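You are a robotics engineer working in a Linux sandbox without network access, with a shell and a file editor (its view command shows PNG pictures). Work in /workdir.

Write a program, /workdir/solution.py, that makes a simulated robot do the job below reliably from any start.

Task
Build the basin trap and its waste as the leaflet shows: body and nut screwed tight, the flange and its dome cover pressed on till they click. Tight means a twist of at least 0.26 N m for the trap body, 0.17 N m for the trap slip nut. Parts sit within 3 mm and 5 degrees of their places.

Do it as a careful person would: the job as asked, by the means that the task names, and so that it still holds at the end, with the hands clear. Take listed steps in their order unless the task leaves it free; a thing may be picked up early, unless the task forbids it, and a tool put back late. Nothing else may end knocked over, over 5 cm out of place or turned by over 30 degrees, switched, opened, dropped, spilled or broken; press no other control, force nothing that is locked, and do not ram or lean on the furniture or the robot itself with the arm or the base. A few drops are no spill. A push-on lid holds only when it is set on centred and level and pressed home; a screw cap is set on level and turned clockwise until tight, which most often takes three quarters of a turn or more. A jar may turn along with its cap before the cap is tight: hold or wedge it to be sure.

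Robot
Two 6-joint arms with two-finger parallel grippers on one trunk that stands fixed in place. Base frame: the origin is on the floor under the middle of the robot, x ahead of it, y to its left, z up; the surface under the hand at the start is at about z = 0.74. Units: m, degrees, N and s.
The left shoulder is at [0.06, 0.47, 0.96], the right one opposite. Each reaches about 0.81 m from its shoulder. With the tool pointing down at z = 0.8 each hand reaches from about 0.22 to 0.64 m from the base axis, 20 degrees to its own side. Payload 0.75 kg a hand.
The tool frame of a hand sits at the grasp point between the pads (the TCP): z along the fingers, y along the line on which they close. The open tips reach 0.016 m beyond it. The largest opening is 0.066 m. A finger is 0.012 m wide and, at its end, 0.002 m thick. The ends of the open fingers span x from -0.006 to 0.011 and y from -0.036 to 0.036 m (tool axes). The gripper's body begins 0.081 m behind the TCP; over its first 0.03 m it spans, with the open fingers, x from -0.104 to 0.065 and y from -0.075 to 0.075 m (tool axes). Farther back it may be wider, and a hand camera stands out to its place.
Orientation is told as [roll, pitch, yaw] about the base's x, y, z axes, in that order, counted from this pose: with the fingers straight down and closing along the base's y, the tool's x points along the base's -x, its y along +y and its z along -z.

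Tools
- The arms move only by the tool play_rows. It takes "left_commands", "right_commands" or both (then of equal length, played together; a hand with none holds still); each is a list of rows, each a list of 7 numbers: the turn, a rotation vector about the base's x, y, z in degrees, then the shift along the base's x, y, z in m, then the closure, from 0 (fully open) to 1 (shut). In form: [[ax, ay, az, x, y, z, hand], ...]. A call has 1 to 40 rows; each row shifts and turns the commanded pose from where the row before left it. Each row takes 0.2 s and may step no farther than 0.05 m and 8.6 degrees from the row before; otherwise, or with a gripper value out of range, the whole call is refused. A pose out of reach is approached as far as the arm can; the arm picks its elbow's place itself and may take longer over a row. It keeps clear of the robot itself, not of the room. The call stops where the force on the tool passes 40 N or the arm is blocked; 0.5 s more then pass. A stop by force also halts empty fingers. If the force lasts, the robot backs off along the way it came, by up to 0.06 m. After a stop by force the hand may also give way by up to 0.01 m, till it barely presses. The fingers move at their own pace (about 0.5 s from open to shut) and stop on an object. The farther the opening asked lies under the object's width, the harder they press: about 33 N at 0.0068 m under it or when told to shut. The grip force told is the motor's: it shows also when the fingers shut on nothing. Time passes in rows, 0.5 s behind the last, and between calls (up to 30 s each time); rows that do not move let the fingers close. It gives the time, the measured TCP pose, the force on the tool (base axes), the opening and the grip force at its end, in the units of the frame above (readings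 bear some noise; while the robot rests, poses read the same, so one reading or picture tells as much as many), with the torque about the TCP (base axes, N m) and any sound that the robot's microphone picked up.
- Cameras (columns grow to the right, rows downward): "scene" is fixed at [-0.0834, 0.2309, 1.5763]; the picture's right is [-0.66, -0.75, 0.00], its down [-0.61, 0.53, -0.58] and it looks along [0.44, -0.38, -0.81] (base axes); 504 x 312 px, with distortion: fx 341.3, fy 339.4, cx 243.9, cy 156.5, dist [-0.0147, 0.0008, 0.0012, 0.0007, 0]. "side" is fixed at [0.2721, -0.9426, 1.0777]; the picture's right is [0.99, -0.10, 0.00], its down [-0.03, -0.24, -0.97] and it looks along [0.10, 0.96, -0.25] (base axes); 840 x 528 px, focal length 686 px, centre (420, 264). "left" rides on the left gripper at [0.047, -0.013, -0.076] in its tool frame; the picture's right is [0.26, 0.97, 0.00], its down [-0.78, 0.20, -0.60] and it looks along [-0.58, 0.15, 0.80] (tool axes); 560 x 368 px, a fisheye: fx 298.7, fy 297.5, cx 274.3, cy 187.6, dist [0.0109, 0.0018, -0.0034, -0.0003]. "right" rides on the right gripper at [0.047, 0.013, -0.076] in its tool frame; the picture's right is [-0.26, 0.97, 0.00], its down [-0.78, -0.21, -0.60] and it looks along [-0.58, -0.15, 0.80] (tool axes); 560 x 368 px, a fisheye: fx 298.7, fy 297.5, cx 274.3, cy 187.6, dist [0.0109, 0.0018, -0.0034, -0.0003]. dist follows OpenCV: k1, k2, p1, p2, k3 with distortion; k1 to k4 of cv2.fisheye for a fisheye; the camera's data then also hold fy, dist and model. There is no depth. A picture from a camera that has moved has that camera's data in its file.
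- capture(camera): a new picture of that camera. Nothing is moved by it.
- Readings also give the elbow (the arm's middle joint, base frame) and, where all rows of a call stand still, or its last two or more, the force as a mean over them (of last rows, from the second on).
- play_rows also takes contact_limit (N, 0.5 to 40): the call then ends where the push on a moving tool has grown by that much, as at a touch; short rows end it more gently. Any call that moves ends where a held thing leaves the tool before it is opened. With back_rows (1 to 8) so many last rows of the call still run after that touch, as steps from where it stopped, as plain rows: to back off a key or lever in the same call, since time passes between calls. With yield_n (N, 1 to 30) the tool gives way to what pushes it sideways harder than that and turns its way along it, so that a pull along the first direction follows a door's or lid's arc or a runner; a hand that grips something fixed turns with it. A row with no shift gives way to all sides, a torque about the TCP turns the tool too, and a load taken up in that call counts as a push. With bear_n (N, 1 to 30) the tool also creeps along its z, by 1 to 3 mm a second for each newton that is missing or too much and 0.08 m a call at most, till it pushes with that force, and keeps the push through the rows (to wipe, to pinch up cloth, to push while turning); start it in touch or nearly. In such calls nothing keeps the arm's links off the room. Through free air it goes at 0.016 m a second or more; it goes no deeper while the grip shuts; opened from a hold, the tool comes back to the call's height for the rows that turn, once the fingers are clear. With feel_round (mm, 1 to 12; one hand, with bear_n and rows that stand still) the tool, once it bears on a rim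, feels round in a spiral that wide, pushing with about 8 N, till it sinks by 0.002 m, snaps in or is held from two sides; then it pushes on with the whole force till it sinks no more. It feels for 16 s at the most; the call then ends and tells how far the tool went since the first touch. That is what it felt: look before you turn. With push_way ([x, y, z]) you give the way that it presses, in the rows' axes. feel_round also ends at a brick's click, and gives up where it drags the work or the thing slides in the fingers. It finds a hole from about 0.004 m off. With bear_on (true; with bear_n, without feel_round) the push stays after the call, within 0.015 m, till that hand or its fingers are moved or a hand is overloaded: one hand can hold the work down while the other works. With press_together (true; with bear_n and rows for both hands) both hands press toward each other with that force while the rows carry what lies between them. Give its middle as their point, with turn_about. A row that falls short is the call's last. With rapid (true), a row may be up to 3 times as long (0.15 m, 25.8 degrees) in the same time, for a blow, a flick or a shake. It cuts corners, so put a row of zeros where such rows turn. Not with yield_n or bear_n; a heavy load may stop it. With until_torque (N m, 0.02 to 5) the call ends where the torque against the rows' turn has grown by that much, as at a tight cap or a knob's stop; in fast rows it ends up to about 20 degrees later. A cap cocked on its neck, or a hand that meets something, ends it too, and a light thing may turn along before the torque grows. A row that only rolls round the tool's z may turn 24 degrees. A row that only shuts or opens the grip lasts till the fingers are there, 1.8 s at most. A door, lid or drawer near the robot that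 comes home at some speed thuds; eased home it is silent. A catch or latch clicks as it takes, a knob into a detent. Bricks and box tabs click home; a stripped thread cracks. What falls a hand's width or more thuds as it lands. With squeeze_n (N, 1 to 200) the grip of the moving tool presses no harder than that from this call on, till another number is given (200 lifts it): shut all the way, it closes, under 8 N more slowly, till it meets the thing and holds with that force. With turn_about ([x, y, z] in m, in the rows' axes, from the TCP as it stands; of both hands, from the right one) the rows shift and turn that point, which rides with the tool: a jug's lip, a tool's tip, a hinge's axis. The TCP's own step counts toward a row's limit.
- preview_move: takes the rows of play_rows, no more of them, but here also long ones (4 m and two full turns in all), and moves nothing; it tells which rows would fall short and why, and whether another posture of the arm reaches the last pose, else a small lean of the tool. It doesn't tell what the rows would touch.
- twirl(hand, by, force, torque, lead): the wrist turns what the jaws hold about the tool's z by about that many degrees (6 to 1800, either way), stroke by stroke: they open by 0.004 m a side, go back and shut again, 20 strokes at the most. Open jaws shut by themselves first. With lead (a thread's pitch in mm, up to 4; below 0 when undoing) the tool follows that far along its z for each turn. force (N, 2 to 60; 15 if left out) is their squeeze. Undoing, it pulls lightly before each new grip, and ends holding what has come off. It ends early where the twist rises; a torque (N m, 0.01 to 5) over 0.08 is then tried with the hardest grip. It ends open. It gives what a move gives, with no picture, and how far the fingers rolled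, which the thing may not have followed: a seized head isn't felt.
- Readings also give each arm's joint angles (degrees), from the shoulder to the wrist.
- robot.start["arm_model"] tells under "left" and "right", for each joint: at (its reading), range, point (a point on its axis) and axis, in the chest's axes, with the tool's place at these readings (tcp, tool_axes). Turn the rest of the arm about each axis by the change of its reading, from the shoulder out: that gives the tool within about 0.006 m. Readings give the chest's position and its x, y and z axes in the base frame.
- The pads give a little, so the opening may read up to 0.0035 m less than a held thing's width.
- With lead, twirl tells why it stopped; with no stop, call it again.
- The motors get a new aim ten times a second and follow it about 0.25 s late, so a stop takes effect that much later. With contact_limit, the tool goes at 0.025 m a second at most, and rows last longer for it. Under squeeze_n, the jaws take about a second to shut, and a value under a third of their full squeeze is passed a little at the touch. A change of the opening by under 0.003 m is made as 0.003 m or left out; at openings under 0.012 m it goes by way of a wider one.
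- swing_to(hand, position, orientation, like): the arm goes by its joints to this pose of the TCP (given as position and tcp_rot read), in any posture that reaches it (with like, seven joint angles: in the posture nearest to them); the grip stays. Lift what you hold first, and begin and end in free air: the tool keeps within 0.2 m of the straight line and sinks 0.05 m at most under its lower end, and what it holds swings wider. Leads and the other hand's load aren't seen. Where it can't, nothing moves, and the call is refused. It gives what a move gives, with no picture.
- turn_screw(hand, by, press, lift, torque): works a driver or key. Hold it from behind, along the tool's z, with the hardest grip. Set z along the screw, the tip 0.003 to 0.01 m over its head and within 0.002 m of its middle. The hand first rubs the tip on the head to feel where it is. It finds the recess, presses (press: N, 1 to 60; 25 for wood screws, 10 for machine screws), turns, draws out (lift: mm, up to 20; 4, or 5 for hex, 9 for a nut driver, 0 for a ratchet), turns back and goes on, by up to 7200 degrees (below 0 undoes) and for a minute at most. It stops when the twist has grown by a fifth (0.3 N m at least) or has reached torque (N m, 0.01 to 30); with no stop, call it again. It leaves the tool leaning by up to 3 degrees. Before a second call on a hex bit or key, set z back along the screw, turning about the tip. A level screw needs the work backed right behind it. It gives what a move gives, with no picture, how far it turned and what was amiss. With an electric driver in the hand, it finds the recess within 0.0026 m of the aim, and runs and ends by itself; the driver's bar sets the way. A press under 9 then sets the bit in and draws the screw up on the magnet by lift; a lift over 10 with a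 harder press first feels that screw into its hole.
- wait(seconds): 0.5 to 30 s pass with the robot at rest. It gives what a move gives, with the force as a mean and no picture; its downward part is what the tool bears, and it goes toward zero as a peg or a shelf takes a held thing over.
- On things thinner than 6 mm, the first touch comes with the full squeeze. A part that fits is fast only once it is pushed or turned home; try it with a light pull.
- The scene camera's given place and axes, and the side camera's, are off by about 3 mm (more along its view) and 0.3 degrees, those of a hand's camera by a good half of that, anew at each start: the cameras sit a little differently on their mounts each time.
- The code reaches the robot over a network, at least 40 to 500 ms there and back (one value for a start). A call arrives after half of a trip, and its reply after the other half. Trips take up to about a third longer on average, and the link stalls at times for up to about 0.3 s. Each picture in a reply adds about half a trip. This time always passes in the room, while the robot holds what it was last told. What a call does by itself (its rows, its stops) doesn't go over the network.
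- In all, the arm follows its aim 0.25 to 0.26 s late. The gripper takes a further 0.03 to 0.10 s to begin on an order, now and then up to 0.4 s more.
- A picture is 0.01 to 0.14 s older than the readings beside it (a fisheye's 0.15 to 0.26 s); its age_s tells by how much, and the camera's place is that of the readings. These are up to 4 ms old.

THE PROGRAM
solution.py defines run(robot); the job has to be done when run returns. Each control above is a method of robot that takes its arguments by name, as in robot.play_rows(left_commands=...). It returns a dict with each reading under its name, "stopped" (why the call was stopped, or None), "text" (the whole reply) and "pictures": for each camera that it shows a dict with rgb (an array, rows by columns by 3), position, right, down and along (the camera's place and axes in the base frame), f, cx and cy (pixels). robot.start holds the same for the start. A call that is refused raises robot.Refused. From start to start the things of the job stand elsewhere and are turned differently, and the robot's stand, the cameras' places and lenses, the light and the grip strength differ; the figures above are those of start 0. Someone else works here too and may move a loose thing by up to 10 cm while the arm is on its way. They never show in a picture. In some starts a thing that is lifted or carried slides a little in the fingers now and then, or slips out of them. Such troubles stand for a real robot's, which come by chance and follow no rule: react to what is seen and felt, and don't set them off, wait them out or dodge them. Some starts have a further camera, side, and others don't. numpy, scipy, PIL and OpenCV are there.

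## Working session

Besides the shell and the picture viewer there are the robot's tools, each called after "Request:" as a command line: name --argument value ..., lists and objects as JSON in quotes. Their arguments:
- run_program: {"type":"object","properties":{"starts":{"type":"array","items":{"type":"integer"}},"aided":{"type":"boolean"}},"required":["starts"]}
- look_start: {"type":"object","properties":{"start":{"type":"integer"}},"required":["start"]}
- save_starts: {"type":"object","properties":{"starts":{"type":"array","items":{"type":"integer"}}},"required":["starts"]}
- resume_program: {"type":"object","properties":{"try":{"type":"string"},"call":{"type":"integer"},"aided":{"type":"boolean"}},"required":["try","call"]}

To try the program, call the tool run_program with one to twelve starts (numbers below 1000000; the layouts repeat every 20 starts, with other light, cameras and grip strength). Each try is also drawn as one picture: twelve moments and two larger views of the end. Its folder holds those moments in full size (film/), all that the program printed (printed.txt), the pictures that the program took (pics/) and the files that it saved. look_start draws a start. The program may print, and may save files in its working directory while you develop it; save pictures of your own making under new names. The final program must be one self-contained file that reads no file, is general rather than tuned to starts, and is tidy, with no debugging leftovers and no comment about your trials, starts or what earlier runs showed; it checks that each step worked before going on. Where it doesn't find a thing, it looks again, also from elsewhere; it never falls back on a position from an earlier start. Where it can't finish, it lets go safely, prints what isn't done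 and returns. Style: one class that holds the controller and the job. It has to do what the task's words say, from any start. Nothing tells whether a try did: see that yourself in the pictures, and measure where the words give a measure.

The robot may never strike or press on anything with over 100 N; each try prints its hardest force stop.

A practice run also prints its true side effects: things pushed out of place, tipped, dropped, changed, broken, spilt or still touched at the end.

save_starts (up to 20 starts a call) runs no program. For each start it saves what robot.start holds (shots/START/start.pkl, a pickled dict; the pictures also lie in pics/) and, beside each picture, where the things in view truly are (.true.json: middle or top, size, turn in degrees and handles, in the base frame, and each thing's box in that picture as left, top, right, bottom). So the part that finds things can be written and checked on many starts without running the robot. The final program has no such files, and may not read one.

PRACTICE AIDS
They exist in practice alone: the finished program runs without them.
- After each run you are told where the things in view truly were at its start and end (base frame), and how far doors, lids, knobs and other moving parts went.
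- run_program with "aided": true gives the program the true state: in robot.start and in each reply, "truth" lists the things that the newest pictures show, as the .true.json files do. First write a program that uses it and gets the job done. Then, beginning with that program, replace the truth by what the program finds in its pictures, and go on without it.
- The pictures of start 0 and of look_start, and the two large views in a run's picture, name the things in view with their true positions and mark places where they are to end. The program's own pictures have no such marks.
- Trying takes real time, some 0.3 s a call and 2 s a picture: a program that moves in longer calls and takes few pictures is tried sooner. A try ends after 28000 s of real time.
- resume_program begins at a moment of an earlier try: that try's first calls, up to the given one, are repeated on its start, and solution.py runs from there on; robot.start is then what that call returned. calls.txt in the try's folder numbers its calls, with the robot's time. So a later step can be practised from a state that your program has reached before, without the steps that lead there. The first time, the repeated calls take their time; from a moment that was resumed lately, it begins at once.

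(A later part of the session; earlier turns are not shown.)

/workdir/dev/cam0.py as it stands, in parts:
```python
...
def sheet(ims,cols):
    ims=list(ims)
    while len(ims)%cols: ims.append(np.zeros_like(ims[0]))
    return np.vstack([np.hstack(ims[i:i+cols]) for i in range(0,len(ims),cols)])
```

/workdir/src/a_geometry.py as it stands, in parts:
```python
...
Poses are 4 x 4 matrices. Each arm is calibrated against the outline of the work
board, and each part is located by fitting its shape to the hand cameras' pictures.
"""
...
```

```bash
cd /workdir; head -17 runs/007_start3/printed.txt
```

```text
swing [ 0.17  2.81 -0.5  -0.08  0.61  0.49] [ 0.12  2.91 -0.68 -0.1   0.67  0.42] [ -1.8  -0.6 -19.9] [3.9, 6.3, -0.7]
still [ 0.17  2.72 -0.28 -0.08  0.47  0.48] [ 0.12  2.81 -0.48 -0.1   0.57  0.42] [ -2.1  -1.1 -20.3] [4.0, 6.7, -0.6]
still [ 0.11  2.71 -0.27 -0.09  0.48  0.43] [ 0.12  2.81 -0.38 -0.1   0.57  0.42] [ -1.8  -1.4 -20.2] [4.0, 5.5, -0.7]
still [ 0.11  2.68 -0.26 -0.09  0.49  0.43] [ 0.12  2.71 -0.38 -0.1   0.57  0.42] [ -1.8  -1.5 -20.1] [3.0, 5.3, -0.5]
shoulder jump [ 0.08  2.68 -0.04 -0.02  0.16 -0.12] [ 0.12  2.71 -0.08  0.    0.17 -0.18] [ -1.8  -1.5 -21.2] [1.8, 2.4, 1.9]
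shoulder jump [-0.03  0.6   0.12  0.05  0.08 -0.14] [ 0.02  0.71 -0.08  0.    0.17 -0.18] [-0.7 -1.  -5.4] [2.2, 2.7, -1.3]
shoulder jump [ 0.02  2.11  0.33 -0.06 -0.24 -0.17] [ 0.02  2.21  0.22  0.   -0.23 -0.18] [ -1.3  -1.9 -18.5] [0.5, -0.1, 1.8]
shoulder jump [ 0.02  0.69  0.32 -0.04 -0.1  -0.16] [ 0.02  0.71  0.22  0.   -0.13 -0.18] [-1.  -1.3 -7.1] [2.3, 2.8, -2.4]
shoulder jump [ 0.02  2.19  0.45 -0.05 -0.24 -0.17] [ 0.02  2.31  0.22 -0.1  -0.13 -0.18] [ -1.8  -2.4 -19.7] [-0.9, -1.3, 0.6]
shoulder jump [ 0.01  0.65  0.35 -0.04 -0.09 -0.18] [ 0.02  0.71  0.22  0.   -0.03 -0.18] [-1.  -1.5 -6.9] [1.1, 1.5, -3.1]
shoulder slow [ 0.02  2.07  0.33  0.05 -0.09 -0.19] [ 0.02  2.11  0.22  0.   -0.03 -0.28] [ -1.9  -2.  -18.1] [-0.7, -1.4, 0.8]
shoulder slow [-0.03  0.72  0.33  0.1   0.24  0.14] [0.02 0.81 0.22 0.1  0.27 0.12] [-1.8 -2.3 -7.4] [0.8, 1.7, -2.8]
shoulder slow [ 0.01  2.1   0.32 -0.05 -0.11  0.02] [ 0.02  2.21  0.22 -0.1  -0.03  0.02] [ -1.5  -2.2 -18.3] [-0.8, -0.3, 0.8]
shoulder slow [-0.    0.62  0.35 -0.03  0.03  0.  ] [ 0.02  0.71  0.22 -0.1   0.17 -0.08] [-1.2 -1.9 -6.7] [1.7, 1.7, -2.4]
shoulder slow [ 0.05  2.15  0.33 -0.04 -0.08 -0.04] [ 0.02  2.21  0.22  0.   -0.03 -0.08] [ -1.9  -2.2 -18.8] [-2.2, -2.0, 1.9]
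shoulder slow [-0.02  0.58  0.34 -0.03  0.19 -0.11] [ 0.02  0.71  0.22 -0.1   0.27 -0.18] [-1.4 -2.3 -6.3] [2.1, 2.7, -1.7]
elbow [ 0.02  0.61  1.89 -0.05 -0.09 -0.17] [ 0.02  0.71  1.72 -0.1   0.07 -0.18] [ -5.7  -7.8 -14.1] [1.2, 1.2, 0.7]
```

```bash
cd /workdir; python3 - <<'E'
import sys; sys.path.insert(0,'dev')
from cam0 import *
ims=[]
for s in range(20):
    d=pickle.load(open(f'shots/{s}/start.pkl','rb'))
    for c in('left','right'):
        im=cv2.resize(d['pictures'][c]['rgb'][...,::-1],(280,184),interpolation=cv2.INTER_AREA); cv2.putText(im,f'{s}{c[0]}',(5,178),0,0.5,(0,255,255),1); ims.append(im)
cv2.imwrite('v/a.png',sheet(ims,6))
E
```

```text
(no output)
```

View /workdir/v/a.png

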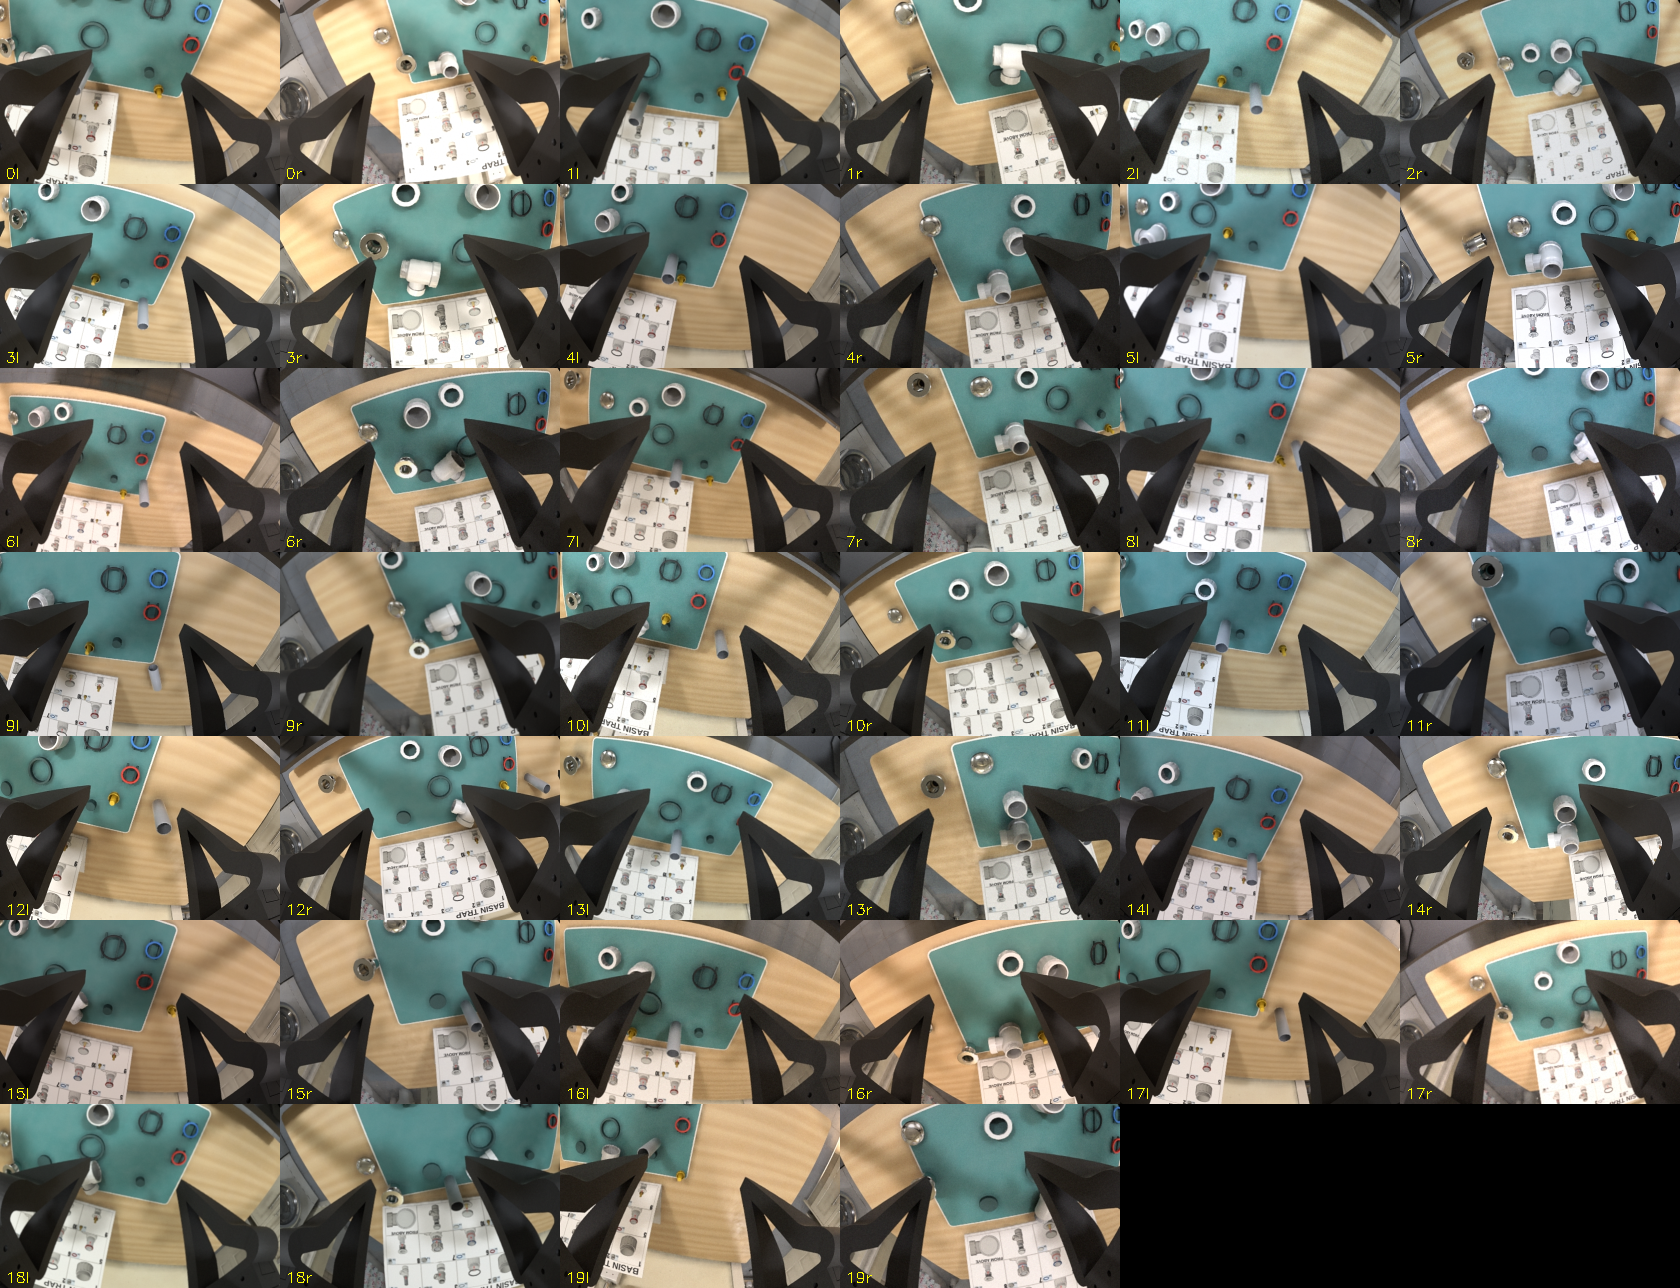

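```bash
cd /workdir; ls; ls dev src runs v | head -100; cat src/a_geometry.py
```

```text
dev
pics
runs
shots
solution.py
src
start0
v
dev:
base0.py
cam0.py
fit0.py
fit1.py
kin0.py
loc0.py
plot.py

runs:
002_start1
003_start0
004_start0
005_start0
005_start1
006_start3
007_start3

src:
a_geometry.py

v:
a.png
hands0.png
hands1.png
leaf3.png
loc1.pkl
scenes0.png
scenes1.png
side0.png
sides0.png
sides1.png
sides2.png
sides3.png
"""Builds the basin trap and its waste in the order of the leaflet.

Lengths are in metres and angles in degrees unless a comment says otherwise.
Poses are 4 x 4 matrices. Each arm is calibrated against the outline of the work
board, and each part is located by fitting its shape to the hand cameras' pictures.
"""
from types import SimpleNamespace

import cv2
import numpy as np
from scipy.spatial.transform import Rotation

MM = 0.001
X, Y, Z = np.eye(3)
HANDS = ("left", "right")


# ------------------------------------------------------------------ poses

def unit(v):
    return v / (np.linalg.norm(v, axis=-1, keepdims=True) + 1e-12)


def turn(vector):
    """Rotation matrix of a rotation vector."""
    return cv2.Rodrigues(np.radians(np.array(vector, float)))[0]


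def turn_of(matrix):
    """Rotation vector of a rotation matrix."""
    return np.degrees(Rotation.from_matrix(matrix[:3, :3]).as_rotvec())


def turn_onto(a, b):
    """The smallest rotation that takes direction a to direction b."""
    axis = np.cross(a, b)
    return turn(unit(axis if axis.any() else np.cross(a, [0.6, 0.8, 0.0])) * angle(a, b))


def angle(a, b):
    return float(np.degrees(np.arccos(np.clip(unit(a) @ unit(b), -1, 1))))


def bearing(v):
    return float(np.degrees(np.arctan2(v[1], v[0])))


def wrap(degrees):
    return (degrees + 180) % 360 - 180


def pose(position=(0, 0, 0), rotation=np.eye(3)):
    matrix = np.eye(4)
    matrix[:3, :3], matrix[:3, 3] = rotation, position
    return matrix


def inverse(matrix):
    return pose(-matrix[:3, 3] @ matrix[:3, :3], matrix[:3, :3].T)


def carry(matrix, points):
    """Points of a frame, told in the frame's parent."""
    return np.asarray(points) @ matrix[:3, :3].T + matrix[:3, 3]


def shifted(matrix, shift):
    return pose(matrix[:3, 3] + shift, matrix[:3, :3])


def turned(matrix, rotation, centre):
    return pose(centre + rotation @ (matrix[:3, 3] - centre), rotation @ matrix[:3, :3])


def nudged(matrix, step):
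    """The pose moved by six numbers: a shift, then a turn about its origin."""
    return pose(matrix[:3, 3] + step[:3], turn(step[3:]) @ matrix[:3, :3])


def step_between(a, b):
    return np.r_[b[:3, 3] - a[:3, 3], turn_of(b[:3, :3] @ a[:3, :3].T)]


def slopes(function, x, steps):
    """Value and numeric Jacobian of a function."""
    value = function(x)
    return value, np.stack([(function(x + d) - value) / d.sum() for d in np.diag(steps)], -1)


# ------------------------------------------------------------------ arm kinematics

SHOULDER = {"left": np.array([0.06, 0.47, 0.96]), "right": np.array([0.06, -0.47, 0.96])}
MIRROR = {"left": -1, "right": 1}
UPPER_ARM, FOREARM, HAND_LENGTH = np.array([0.06, 0.0, 0.3]), 0.3, 0.1997
JOINT_LOW = np.array([-175, -104, 20, -172, -102, -172])
JOINT_HIGH = np.array([175, 68, 175, 172, 123, 172])
FINGERS_DOWN = np.diag([-1.0, 1.0, -1.0])
WRIST_TO_TOOL = np.array([[0.0, 0, 1], [0, 1, 0], [-1, 0, 0]])


def forearm_axes(hand, q):
    return turn(Z * MIRROR[hand] * q[0]) @ turn(Y * (q[1] + q[2] - 90))


def elbow_at(hand, q):
    return SHOULDER[hand] + turn(Z * MIRROR[hand] * q[0]) @ turn(Y * q[1]) @ UPPER_ARM


def forward(hand, q):
    """Tool pose at the joint angles q."""
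    side, forearm = MIRROR[hand], forearm_axes(hand, q)
    wrist = forearm @ turn(X * side * q[3]) @ turn(Y * q[4]) @ turn(X * side * q[5])
    position = elbow_at(hand, q) + forearm[:, 0] * FOREARM + wrist[:, 0] * HAND_LENGTH
    return pose(position, wrist @ WRIST_TO_TOOL)


def backward(hand, tool, near):
    """Joint angles for a tool pose, with the wrist nearest to that of near; None if too far."""
    side, upper = MIRROR[hand], np.linalg.norm(UPPER_ARM)
    wrist = tool[:3, 3] - tool[:3, 2] * HAND_LENGTH - SHOULDER[hand]
    span = np.linalg.norm(wrist)
    if not 0.1 < span < upper + FOREARM:
        return None
    raised = np.arccos((upper**2 + span**2 - FOREARM**2) / (2 * upper * span))
    bent = np.arccos((span**2 - upper**2 - FOREARM**2) / (2 * upper * FOREARM))
    crank = np.arctan2(UPPER_ARM[0], UPPER_ARM[2])
    arm = np.degrees([side * np.arctan2(wrist[1], wrist[0]),
                      np.arccos(wrist[2] / span) - raised - crank, bent + crank])
    m = forearm_axes(hand, arm).T @ tool[:3, :3] @ WRIST_TO_TOOL.T
    options = [np.r_[arm, np.degrees([side * np.arctan2(s * m[1, 0], -s * m[2, 0]),
                                      s * np.arccos(np.clip(m[0, 0], -1, 1)),
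                                      side * np.arctan2(s * m[0, 1], s * m[0, 2])])]
               for s in (1, -1)]
    return min(options, key=lambda q: np.abs(q - near)[3:5].sum())


def tool_axes(heading, lean=0.0, roll=0.0):
    """Fingers down, leaning out toward a heading, rolled anticlockwise as seen from above."""
    return turn(Z * heading) @ turn(-Y * lean) @ turn(Z * roll) @ FINGERS_DOWN


# An arm's errors: six joint zeros, the shift and tilt of its base, the shift and turn of its camera.
ERROR_SPREAD = np.r_[0.7, 0.7, 0.7, 2.5, 2.5, 2.5, 10 * MM, 10 * MM, 4 * MM, 0.4, 0.4,
                     [1.5 * MM] * 3, [0.2] * 3]


def base_error(hand, errors):
    return turned(pose(errors[6:9]), turn([*errors[9:11], 0]), SHOULDER[hand] + errors[6:9])


def true_tool(hand, errors, q):
    return base_error(hand, errors) @ forward(hand, q + errors[:6])
```

```bash
cd /workdir; cat dev/base0.py; echo ------; cat dev/cam0.py; echo ------; cat dev/loc0.py; echo -----; cat dev/fit1.py; echo ----; cat solution.py | tail -120
```

```text
import time, pickle, numpy as np
from scipy.spatial.transform import Rotation as Rot
DOWN=np.diag([-1.,1.,-1.])
def rotv(v): return Rot.from_rotvec(np.radians(v)).as_matrix()
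def logv(R): return np.degrees(Rot.from_matrix(R).as_rotvec())
def rpy2R(r): return Rot.from_euler('xyz',r,degrees=True).as_matrix()@DOWN
def R2rpy(R): return Rot.from_matrix(R@DOWN).as_euler('xyz',degrees=True)
SH={'left':np.array([0.06,0.47,0.96]),'right':np.array([0.06,-0.47,0.96])}
def tool(az,lean,roll=0):
    return rotv([0,0,az])@rotv([0,-lean,0])@rotv([0,0,roll])@DOWN
class B:
    def __init__(s,robot):
        s.r=robot; s.last=robot.start; s.log=[]; s.grip={'left':0,'right':0}
    def pose(s,h): return np.array(s.last[h+'_position']),rpy2R(s.last[h+'_tcp_rot'])
    def rec(s,kind,arg,r):
        s.log.append((kind,arg,{k:v for k,v in r.items() if k not in('text',)}))
    def rows(s,h,rows,**kw):
        rows=[[float(x) for x in r] for r in rows]
        s.last=s.r.play_rows(**{h+'_commands':rows},**kw); s.rec('rows',(h,rows,kw),s.last); return s.last
    def step(s,h,dp=(0,0,0),dr=(0,0,0),n=None,hold=0,**kw):
        dp=np.array(dp,float);dr=np.array(dr,float)
        n=n or int(max(1,np.ceil(np.linalg.norm(dp)/0.03),np.ceil(np.linalg.norm(dr)/8)))
        return s.rows(h,[[*dr/n,*dp/n,s.grip[h]]]*n+[[0]*6+[s.grip[h]]]*hold,**kw)
    def go(s,h,p,R,it=1,**kw):
        for i in range(it):
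            p0,R0=s.pose(h); s.step(h,np.array(p)-p0,logv(R@R0.T),**kw)
        return s.last
    def cap(s,c):
        r=s.r.capture(camera=c); s.log.append(('cap',c,{'pic':r['pictures'][c],'truth':r.get('truth'),'state':{k:v for k,v in s.last.items() if k not in('text','pictures','truth')}})); return r
    def save(s,name='log.pkl'): pickle.dump(s.log,open(name,'wb'))
------
import numpy as np, cv2, pickle
from scipy.spatial.transform import Rotation as Rot
def camR(pic): return np.stack([pic['right'],pic['down'],pic['along']],1)
def proj(pic,X,R=None,t=None):
    R=camR(pic) if R is None else R; t=pic['position'] if t is None else t
    c=(np.asarray(X)-t)@R
    fy=pic.get('fy',pic['f'])
    if pic.get('model')=='fisheye':
        r=np.hypot(c[...,0],c[...,1])+1e-12; th=np.arctan2(r,c[...,2]); k=pic['dist']; t2=th*th
        s=th*(1+t2*(k[0]+t2*(k[1]+t2*(k[2]+t2*k[3]))))/r
        s=np.where(th<1.4,s,1e3)
        x,y=c[...,0]*s,c[...,1]*s
    else:
        x,y=c[...,0]/c[...,2],c[...,1]/c[...,2]
        if 'dist' in pic:
            k1,k2,p1,p2,k3=pic['dist']; r2=x*x+y*y; f=1+r2*(k1+r2*(k2+r2*k3))
            x,y=x*f+2*p1*x*y+p2*(r2+2*x*x),y*f+p1*(r2+2*y*y)+2*p2*x*y
    return np.stack([x*pic['f']+pic['cx'],y*fy+pic['cy']],-1)
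def circ(c,r,n=60):
    a=np.linspace(0,2*np.pi,n); return np.asarray(c)+np.stack([r*np.cos(a),r*np.sin(a),0*a],1)
def draw(im,uv,s,col=(0,0,255)):
    for u,v in uv:
        if abs(u)<3000 and abs(v)<3000: cv2.circle(im,(int(((u+.5)*s-.5)*8),int(((v+.5)*s-.5)*8)),4,col,-1,cv2.LINE_AA,3)
def sheet(ims,cols):
    ims=list(ims)
    while len(ims)%cols: ims.append(np.zeros_like(ims[0]))
    return np.vstack([np.hstack(ims[i:i+cols]) for i in range(0,len(ims),cols)])
------
import sys; sys.path.insert(0,'/workdir/dev')
from cam0 import *
from scipy.optimize import least_squares
np.set_printoptions(precision=2,suppress=True,linewidth=200)
def rays(pic,uv):
    x=(uv[...,0]-pic['cx'])/pic['f']; y=(uv[...,1]-pic['cy'])/pic.get('fy',pic['f'])
    if pic.get('model')=='fisheye':
        d=np.hypot(x,y)+1e-12; th=d.copy(); k=pic['dist']
        for _ in range(4): t2=th*th; th=d/(1+t2*(k[0]+t2*(k[1]+t2*(k[2]+t2*k[3]))))
        s=np.sin(th)/d; return np.stack([x*s,y*s,np.cos(th)],-1)
    v=np.stack([x,y,np.ones_like(x)],-1); return v/np.linalg.norm(v,axis=-1,keepdims=True)
def samp(im,uv): return cv2.remap(im,uv[...,0].astype(np.float32),uv[...,1].astype(np.float32),cv2.INTER_LINEAR,borderMode=cv2.BORDER_REPLICATE)
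def board_edge(pic):
    """subpixel points where teal meets the white rim"""
    im=cv2.GaussianBlur(pic['rgb'].astype(np.float32),(0,0),0.7)
    R,G,B=im[...,0],im[...,1],im[...,2]
    teal=((G-R)>0.15*G+2)&(G>35)&(B<1.25*G)&(B>0.7*G)
    n,lab,st,_=cv2.connectedComponentsWithStats(teal.astype(np.uint8))
    m=np.isin(lab,[i for i in range(1,n) if st[i,4]>400]).astype(np.uint8)
    cs,_=cv2.findContours(m,cv2.RETR_EXTERNAL,cv2.CHAIN_APPROX_NONE)
    P=np.vstack([c[:,0] for c in cs]).astype(float)
    g=cv2.GaussianBlur(m.astype(np.float32),(0,0),2.5)
    gx,gy=cv2.Sobel(g,5,1,0),cv2.Sobel(g,5,0,1)
    N=-np.stack([gx[P[:,1].astype(int),P[:,0].astype(int)],gy[P[:,1].astype(int),P[:,0].astype(int)]],1); N/=np.linalg.norm(N,axis=1,keepdims=True)+1e-9
    h,w=R.shape; ok=(P[:,0]>4)&(P[:,0]<w-5)&(P[:,1]>4)&(P[:,1]<h-5); P,N=P[ok],N[ok]
    s=np.arange(-4,4.01,0.5); pr=samp(R,P[:,None]+s[None,:,None]*N[:,None])
    d=pr[:,2:]-pr[:,:-2]; k=np.clip(d.argmax(1),1,d.shape[1]-2); i=np.arange(len(k))
    a,b,c=d[i,k-1],d[i,k],d[i,k+1]; off=s[k+1]+0.5*np.clip(0.5*(a-c)/(a-2*b+c-1e-9),-1,1)
    ok=b>12
    return (P+off[:,None]*N)[ok][::2]
def blob(pic,kind):
    im=pic['rgb'].astype(np.float32); R,G,B=im[...,0],im[...,1],im[...,2]
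    m={'red':(R>1.9*G)&(R>1.9*B)&(R>60),'blue':(B>1.3*G)&(B>1.8*R)&(B>80)}[kind]
    n,lab,st,ce=cv2.connectedComponentsWithStats(m.astype(np.uint8))
    if n<2: return None
    i=1+st[1:,4].argmax()
    if st[i,4]<40: return None
    y,x=np.nonzero(lab==i); return np.stack([x,y],1).astype(float)
def onplane(pic,uv,R,t,z):
    d=rays(pic,uv)@R.T; return t+d*((z-t[2])/np.minimum(d[:,2],-1e-3))[:,None]
def pose(pic,x): return Rot.from_rotvec(x[:3]).as_matrix()@camR(pic),pic['position']+x[3:6]
def rect_d(X,bc,yaw,hx,hy,rc=0.009):
    c,s=np.cos(yaw),np.sin(yaw); d=X[:,:2]-bc; u=np.stack([d[:,0]*c+d[:,1]*s,-d[:,0]*s+d[:,1]*c],1)
    q=np.abs(u)-[hx-rc,hy-rc]; return np.linalg.norm(np.maximum(q,0),axis=1)+np.minimum(q.max(1),0)-rc
def resid(pic,x,E,rings,bc,yaw,hx,hy):
    R,t=pose(pic,x); X=onplane(pic,E,R,t,0.748)
    d=rect_d(X,bc,yaw,hx,hy)
    g=np.hypot(rect_d(onplane(pic,E+[1,0],R,t,0.748),bc,yaw,hx,hy)-d,rect_d(onplane(pic,E+[0,1],R,t,0.748),bc,yaw,hx,hy)-d)
    out=[d/np.maximum(g,3e-4)]
    for uv,c in rings:
        X=onplane(pic,uv,R,t,c[2]); out.append((np.linalg.norm(X[:,:2]-c[:2],axis=1)-0.0185)/np.linalg.norm(X-t,axis=1)*299*0.3)
    return np.concatenate(out)
def localize(pic,bc,yaw,hx,hy,red,blue):
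    E=board_edge(pic); rings=[(b[::3],np.array(c)) for b,c in((blob(pic,'red'),red),(blob(pic,'blue'),blue)) if b is not None]
    x=np.zeros(6)
    for sc,pw in((15,20),(5,5),(1.5,1),(0.5,0.3)):
        r=least_squares(lambda x:np.r_[resid(pic,x,E,rings,bc,yaw,hx,hy),x[:3]/0.06*pw*0.3,x[3:]/0.01*pw*0.3],x,loss='cauchy',f_scale=sc,x_scale=[1,1,1,.3,.3,.3]); x=r.x
    cov=np.linalg.inv(r.jac.T@r.jac)*0.4**2*4
    return x,np.sqrt(np.diag(cov)),E,rings,r.fun
if __name__=='__main__':
    L=pickle.load(open('runs/005_start1/log.pkl','rb'))
    caps=[(a,r) for k,a,r in L if k=='cap' and a in('left','right')]
    out=[]
    for i,(h,r) in enumerate(caps):
        p=r['pic']
        x,sd,E,rings,f=localize(p,np.array([0.444,0.01]),0,0.1565,0.2615,[0.434,0.235,0.759],[0.354,0.235,0.7565])
        out.append((x,sd,E,rings))
        st=r['state']; tcp=np.array(st[h+'_position']); Rr=Rot.from_rotvec(x[:3]).as_matrix()
        dt=Rr@(tcp-p['position'])+p['position']+x[3:]-tcp
        if i%2==0: print(i,h[0],np.array(st[h+'_joint angles'])[[0,1,3,4,5,6]].round(),'rot',np.degrees(x[:3]),'cam',x[3:]*1e3,'tcp',dt*1e3,'sd',np.degrees(sd[:3]).max().round(2),(sd[3:].max()*1e3).round(1),len(E),np.median(abs(f)).round(2))
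    pickle.dump(out,open('v/loc1.pkl','wb'))
-----
import sys; sys.path.insert(0,'/workdir/dev')
from fit0 import *
import os
def fkx(h,q,L):
    g=SG[h]
    R=Rz(g*q[0])@Ry(q[1]); e=SH[h]+R@[0.06,0,0.3+L[0]]
    R=R@Ry(q[2]-np.pi/2); w=e+R@[0.3+L[1],0,0]
    R=R@Rx(g*q[3])@Ry(q[4])@Rx(g*q[5])
    return w+R@[0.1997,0,0],R@TOOL
names=dict(dq=(6,0.05),sag=(3,0.005),crot=(3,0.005),cpos=(3,0.003),tilt=(2,0.005),base=(3,0.01),gain=(6,0.02),link=(2,0.005),board=(4,0.001),bias=(1,0.5),ring=(4,0.001))
def split(P):
    o={};i=0
    for k,(n,s) in names.items(): o[k]=P[i:i+n]; i+=n
    return o
def mdl(h,q0,P):
    q=q0+P['dq']+P['gain']*(q0-np.radians([50,25,75,0,70,0])); q[[1,2,4]]+=P['sag']*grav(h,q0)
    p,R=fkx(h,q,P['link'])
    cR=R@Rot.from_rotvec(P['crot']).as_matrix()@CAM[h][1]; cp=p+R@(CAM[h][0]+P['cpos'])
    B=Rot.from_rotvec([*P['tilt'],0]).as_matrix()
    return B@cR,B@(cp-SH[h])+SH[h]+P['base']
def res1(d,R,t,bc,yaw,P):
    pic,q,E,rings=d
    x=np.r_[logR(R@camR(pic).T),t-pic['position']]
    rings=[(uv,c+[*P['ring'][2*int(c[2]<0.758):][:2],0]) for uv,c in rings]
    r=resid(pic,x,E,rings,bc,yaw+P['board'][2]*10,0.1555+P['board'][0],0.2605+P['board'][1]); r[:len(E)]+=P['bias']
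    return r
for run,bc,yaw,red,blue in (('005_start1',[0.444,0.01],0,[0.434,0.235,0.759],[0.354,0.235,0.7565]),('005_start0',[0.392,-0.072],np.radians(-1.0),[0.386,0.153,0.759],[0.306,0.155,0.7565])):
    L=pickle.load(open(f'runs/{run}/log.pkl','rb')); bc=np.array(bc)
    for h in('right','left'):
        caps=[r for k,a,r in L if k=='cap' and a==h]
        D=[]
        for r in caps:
            p=r['pic'];E=board_edge(p); rings=[(b[::6],np.array(c)) for b,c in((blob(p,'red'),red),(blob(p,'blue'),blue)) if b is not None]
            D.append((p,jq(h,r),E[::3],rings))
        P=np.zeros(sum(n for n,s in names.values()))
        def fit(P,off,scs):
            sig=np.concatenate([[s]*n for k,(n,s) in names.items()]); act=np.concatenate([[k not in off]*n for k,(n,s) in names.items()])
            def full(z): Q=np.zeros(len(P)); Q[act]=z; return Q
            def F(z):
                Q=split(full(z)); return np.concatenate([res1(d,*mdl(h,d[1],Q),bc,yaw,Q) for d in D]+[z/sig[act]*0.7])
            z=P[act]
            for sc in scs: r=least_squares(F,z,loss='cauchy',f_scale=sc,x_scale=sig[act],max_nfev=8); z=r.x
            return full(z),r
        P,r=fit(P,['gain','link','tilt','sag','ring','board'],(15,4,1))
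        Q=split(P); D2=[]
        for d in D:
            e=res1(d,*mdl(h,d[1],Q),bc,yaw,Q); ok=abs(e[:len(d[2])])<3
            k=len(d[2]); rg=[]
            for uv,c in d[3]:
                if np.median(abs(e[k:k+len(uv)]))<1.5: rg.append((uv,c))
                k+=len(uv)
            D2.append((d[0],d[1],d[2][ok],rg))
        D=D2
        for off in (['gain','link','tilt','sag'],['gain','link'],['link','tilt'],[]):
            P2,r=fit(P,off,(1,)); Q=split(P2)
            print(run,h,off,'cost',round(r.cost,1),'med',np.median(abs(r.fun)).round(3))
        print({k:(np.degrees(v) if k in('dq','sag','crot','tilt') else v*1e3) for k,v in Q.items()})
        out=[]
        for d in D:
            def f(x):
                Q2=dict(Q); Q2['dq']=Q['dq']+x; return np.r_[res1(d,*mdl(h,d[1],Q2),bc,yaw,Q),x/0.004*0.5]
            rr=least_squares(f,np.zeros(6),loss='cauchy',f_scale=1); out.append(np.r_[np.degrees(rr.x),rr.cost,np.median(abs(rr.fun))])
        print('  per-picture dq sd',np.std(out,0)[:6],'cost',np.sum(out,0)[6],'med',np.median(out,0)[7])
----

def slopes(function, x, steps):
    """Value and numeric Jacobian of a function."""
    value = function(x)
    return value, np.stack([(function(x + d) - value) / d.sum() for d in np.diag(steps)], -1)


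# ------------------------------------------------------------------ arm kinematics

SHOULDER = {"left": np.array([0.06, 0.47, 0.96]), "right": np.array([0.06, -0.47, 0.96])}
MIRROR = {"left": -1, "right": 1}
UPPER_ARM, FOREARM, HAND_LENGTH = np.array([0.06, 0.0, 0.3]), 0.3, 0.1997
JOINT_LOW = np.array([-175, -104, 20, -172, -102, -172])
JOINT_HIGH = np.array([175, 68, 175, 172, 123, 172])
FINGERS_DOWN = np.diag([-1.0, 1.0, -1.0])
WRIST_TO_TOOL = np.array([[0.0, 0, 1], [0, 1, 0], [-1, 0, 0]])


def forearm_axes(hand, q):
    return turn(Z * MIRROR[hand] * q[0]) @ turn(Y * (q[1] + q[2] - 90))


def elbow_at(hand, q):
    return SHOULDER[hand] + turn(Z * MIRROR[hand] * q[0]) @ turn(Y * q[1]) @ UPPER_ARM


def forward(hand, q):
    """Tool pose at the joint angles q."""
    side, forearm = MIRROR[hand], forearm_axes(hand, q)
    wrist = forearm @ turn(X * side * q[3]) @ turn(Y * q[4]) @ turn(X * side * q[5])
    position = elbow_at(hand, q) + forearm[:, 0] * FOREARM + wrist[:, 0] * HAND_LENGTH
    return pose(position, wrist @ WRIST_TO_TOOL)


def backward(hand, tool, near):
    """Joint angles for a tool pose, with the wrist nearest to that of near; None if too far."""
    side, upper = MIRROR[hand], np.linalg.norm(UPPER_ARM)
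    wrist = tool[:3, 3] - tool[:3, 2] * HAND_LENGTH - SHOULDER[hand]
    span = np.linalg.norm(wrist)
    if not 0.1 < span < upper + FOREARM:
        return None
    raised = np.arccos((upper**2 + span**2 - FOREARM**2) / (2 * upper * span))
    bent = np.arccos((span**2 - upper**2 - FOREARM**2) / (2 * upper * FOREARM))
    crank = np.arctan2(UPPER_ARM[0], UPPER_ARM[2])
    arm = np.degrees([side * np.arctan2(wrist[1], wrist[0]),
                      np.arccos(wrist[2] / span) - raised - crank, bent + crank])
    m = forearm_axes(hand, arm).T @ tool[:3, :3] @ WRIST_TO_TOOL.T
    options = [np.r_[arm, np.degrees([side * np.arctan2(s * m[1, 0], -s * m[2, 0]),
                                      s * np.arccos(np.clip(m[0, 0], -1, 1)),
                                      side * np.arctan2(s * m[0, 1], s * m[0, 2])])]
               for s in (1, -1)]
    return min(options, key=lambda q: np.abs(q - near)[3:5].sum())


def tool_axes(heading, lean=0.0, roll=0.0):
    """Fingers down, leaning out toward a heading, rolled anticlockwise as seen from above."""
    return turn(Z * heading) @ turn(-Y * lean) @ turn(Z * roll) @ FINGERS_DOWN


# An arm's errors: six joint zeros, the shift and tilt of its base, the shift and turn of its camera.
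ERROR_SPREAD = np.r_[0.7, 0.7, 0.7, 2.5, 2.5, 2.5, 10 * MM, 10 * MM, 4 * MM, 0.4, 0.4,
                     [1.5 * MM] * 3, [0.2] * 3]


def base_error(hand, errors):
    return turned(pose(errors[6:9]), turn([*errors[9:11], 0]), SHOULDER[hand] + errors[6:9])


def true_tool(hand, errors, q):
    return base_error(hand, errors) @ forward(hand, q + errors[:6])
import pickle,time
np.set_printoptions(precision=2,suppress=True,linewidth=200)
DEAD=np.array([0.22,0.95,0.55,0.2,0.33,0.2])
class M:
    def __init__(s,robot):
        s.r=robot; s.a={h:SimpleNamespace(grip=0,slack=np.array([-DEAD,DEAD])) for h in HANDS}; s.take(robot.start); s.log=[]
    def take(s,r):
        s.last=r
        for h,a in s.a.items():
            a.T=pose(r[h+'_position'],Rotation.from_euler('xyz',r[h+'_tcp_rot'],degrees=True).as_matrix()@FINGERS_DOWN)
            a.q=backward(h,a.T,np.delete(r[h+'_joint angles'],2))
    def swing(s,h,q):
        T=forward(h,q)
        s.take(s.r.swing_to(hand=h,position=T[:3,3].tolist(),orientation=Rotation.from_matrix(T[:3,:3]@FINGERS_DOWN).as_euler('xyz',degrees=True).tolist(),like=np.insert(q,2,0).tolist()))
        s.a[h].aim=q
    def play(s,h,qs,**kw):
        a=s.a[h]; rows=[]; T=forward(h,a.aim)
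        for q in qs:
            U=forward(h,q); d=step_between(T,U); rows.append([*map(float,d[3:]),*map(float,d[:3]),a.grip]); T=U
        s.take(s.r.play_rows(**{h+'_commands':rows},**kw)); a.aim=qs[-1]
    def fine(s,h,T,hold=3,eps=np.array([.02,.03,.03,.04,.04,.15])):
        a=s.a[h]; qd=backward(h,T,a.q); e=qd-a.q; q0=a.q
        sg=np.sign(e)*(abs(e)>eps); mid=a.slack.mean(0)
        u=np.where(sg>0,a.slack[1],np.where(sg<0,a.slack[0],mid))
        n=int(np.ceil(np.linalg.norm(T[:3,3]-a.T[:3,3])/0.004))
        qs=[q0+e*(i+1)/n+u for i in range(n)]+[qd+u]*hold+[qd+mid]
        s.play(h,qs)
        s.log.append((h,q0,qd,u,a.q,hold,T,a.T))
        err=qd-a.q
        for j in range(6):
            if sg[j]: a.slack[int(sg[j]>0),j]+=np.clip(err[j],-.2,.2)*0.6
        return (a.T[:3,3]-T[:3,3])*1e3,err

def run(robot):
    m=M(robot); rng=np.random.default_rng(1)
    m.swing('left',np.array([20,0,90,0,90,0.]))
    h='right'; a=m.a[h]
    T0=pose([0.33,-0.1,0.93],tool_axes(50,0)); q0=backward(h,T0,np.array([50,20,80,0,80,0])); m.swing(h,q0)
    def show(tag): print(tag,a.q-q0,np.delete(m.last[h+'_joint angles'],2)-q0,(a.T[:3,3]-T0[:3,3])*1e3,m.last[h+'_ft_force'])
    show('swing')
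    for k in range(3): m.play(h,[q0]*2); show('still')
    E=np.eye(6)
    for k in range(6): m.play(h,[q0+E[1]*2*(-1)**k]*4); show('shoulder jump')
    for k in range(6): m.play(h,[q0+E[1]*2*(-1)**k*x for x in np.linspace(-1,1,20)]); show('shoulder slow')
    for k in range(4): m.play(h,[q0+E[2]*2*(-1)**k*x for x in np.linspace(-1,1,8)]); show('elbow')
    for k in range(4): m.play(h,[q0+E[4]*1*(-1)**k*x for x in np.linspace(-1,1,8)]); show('wrist')
    for k in range(4): m.play(h,[q0+E[3]*1*(-1)**k*x for x in np.linspace(-1,1,8)]); show('roll')
    for rep,amp in ((1,3),(2,2)):
      for k in range(6):
        m.play(h,[q0+rng.choice([-1,1],6)*DEAD*3]*3+[q0+DEAD*amp*x*(-1)**i for i,x in enumerate(np.linspace(1,0,14)) for _ in range(rep)]); show('dither%d'%rep)
```

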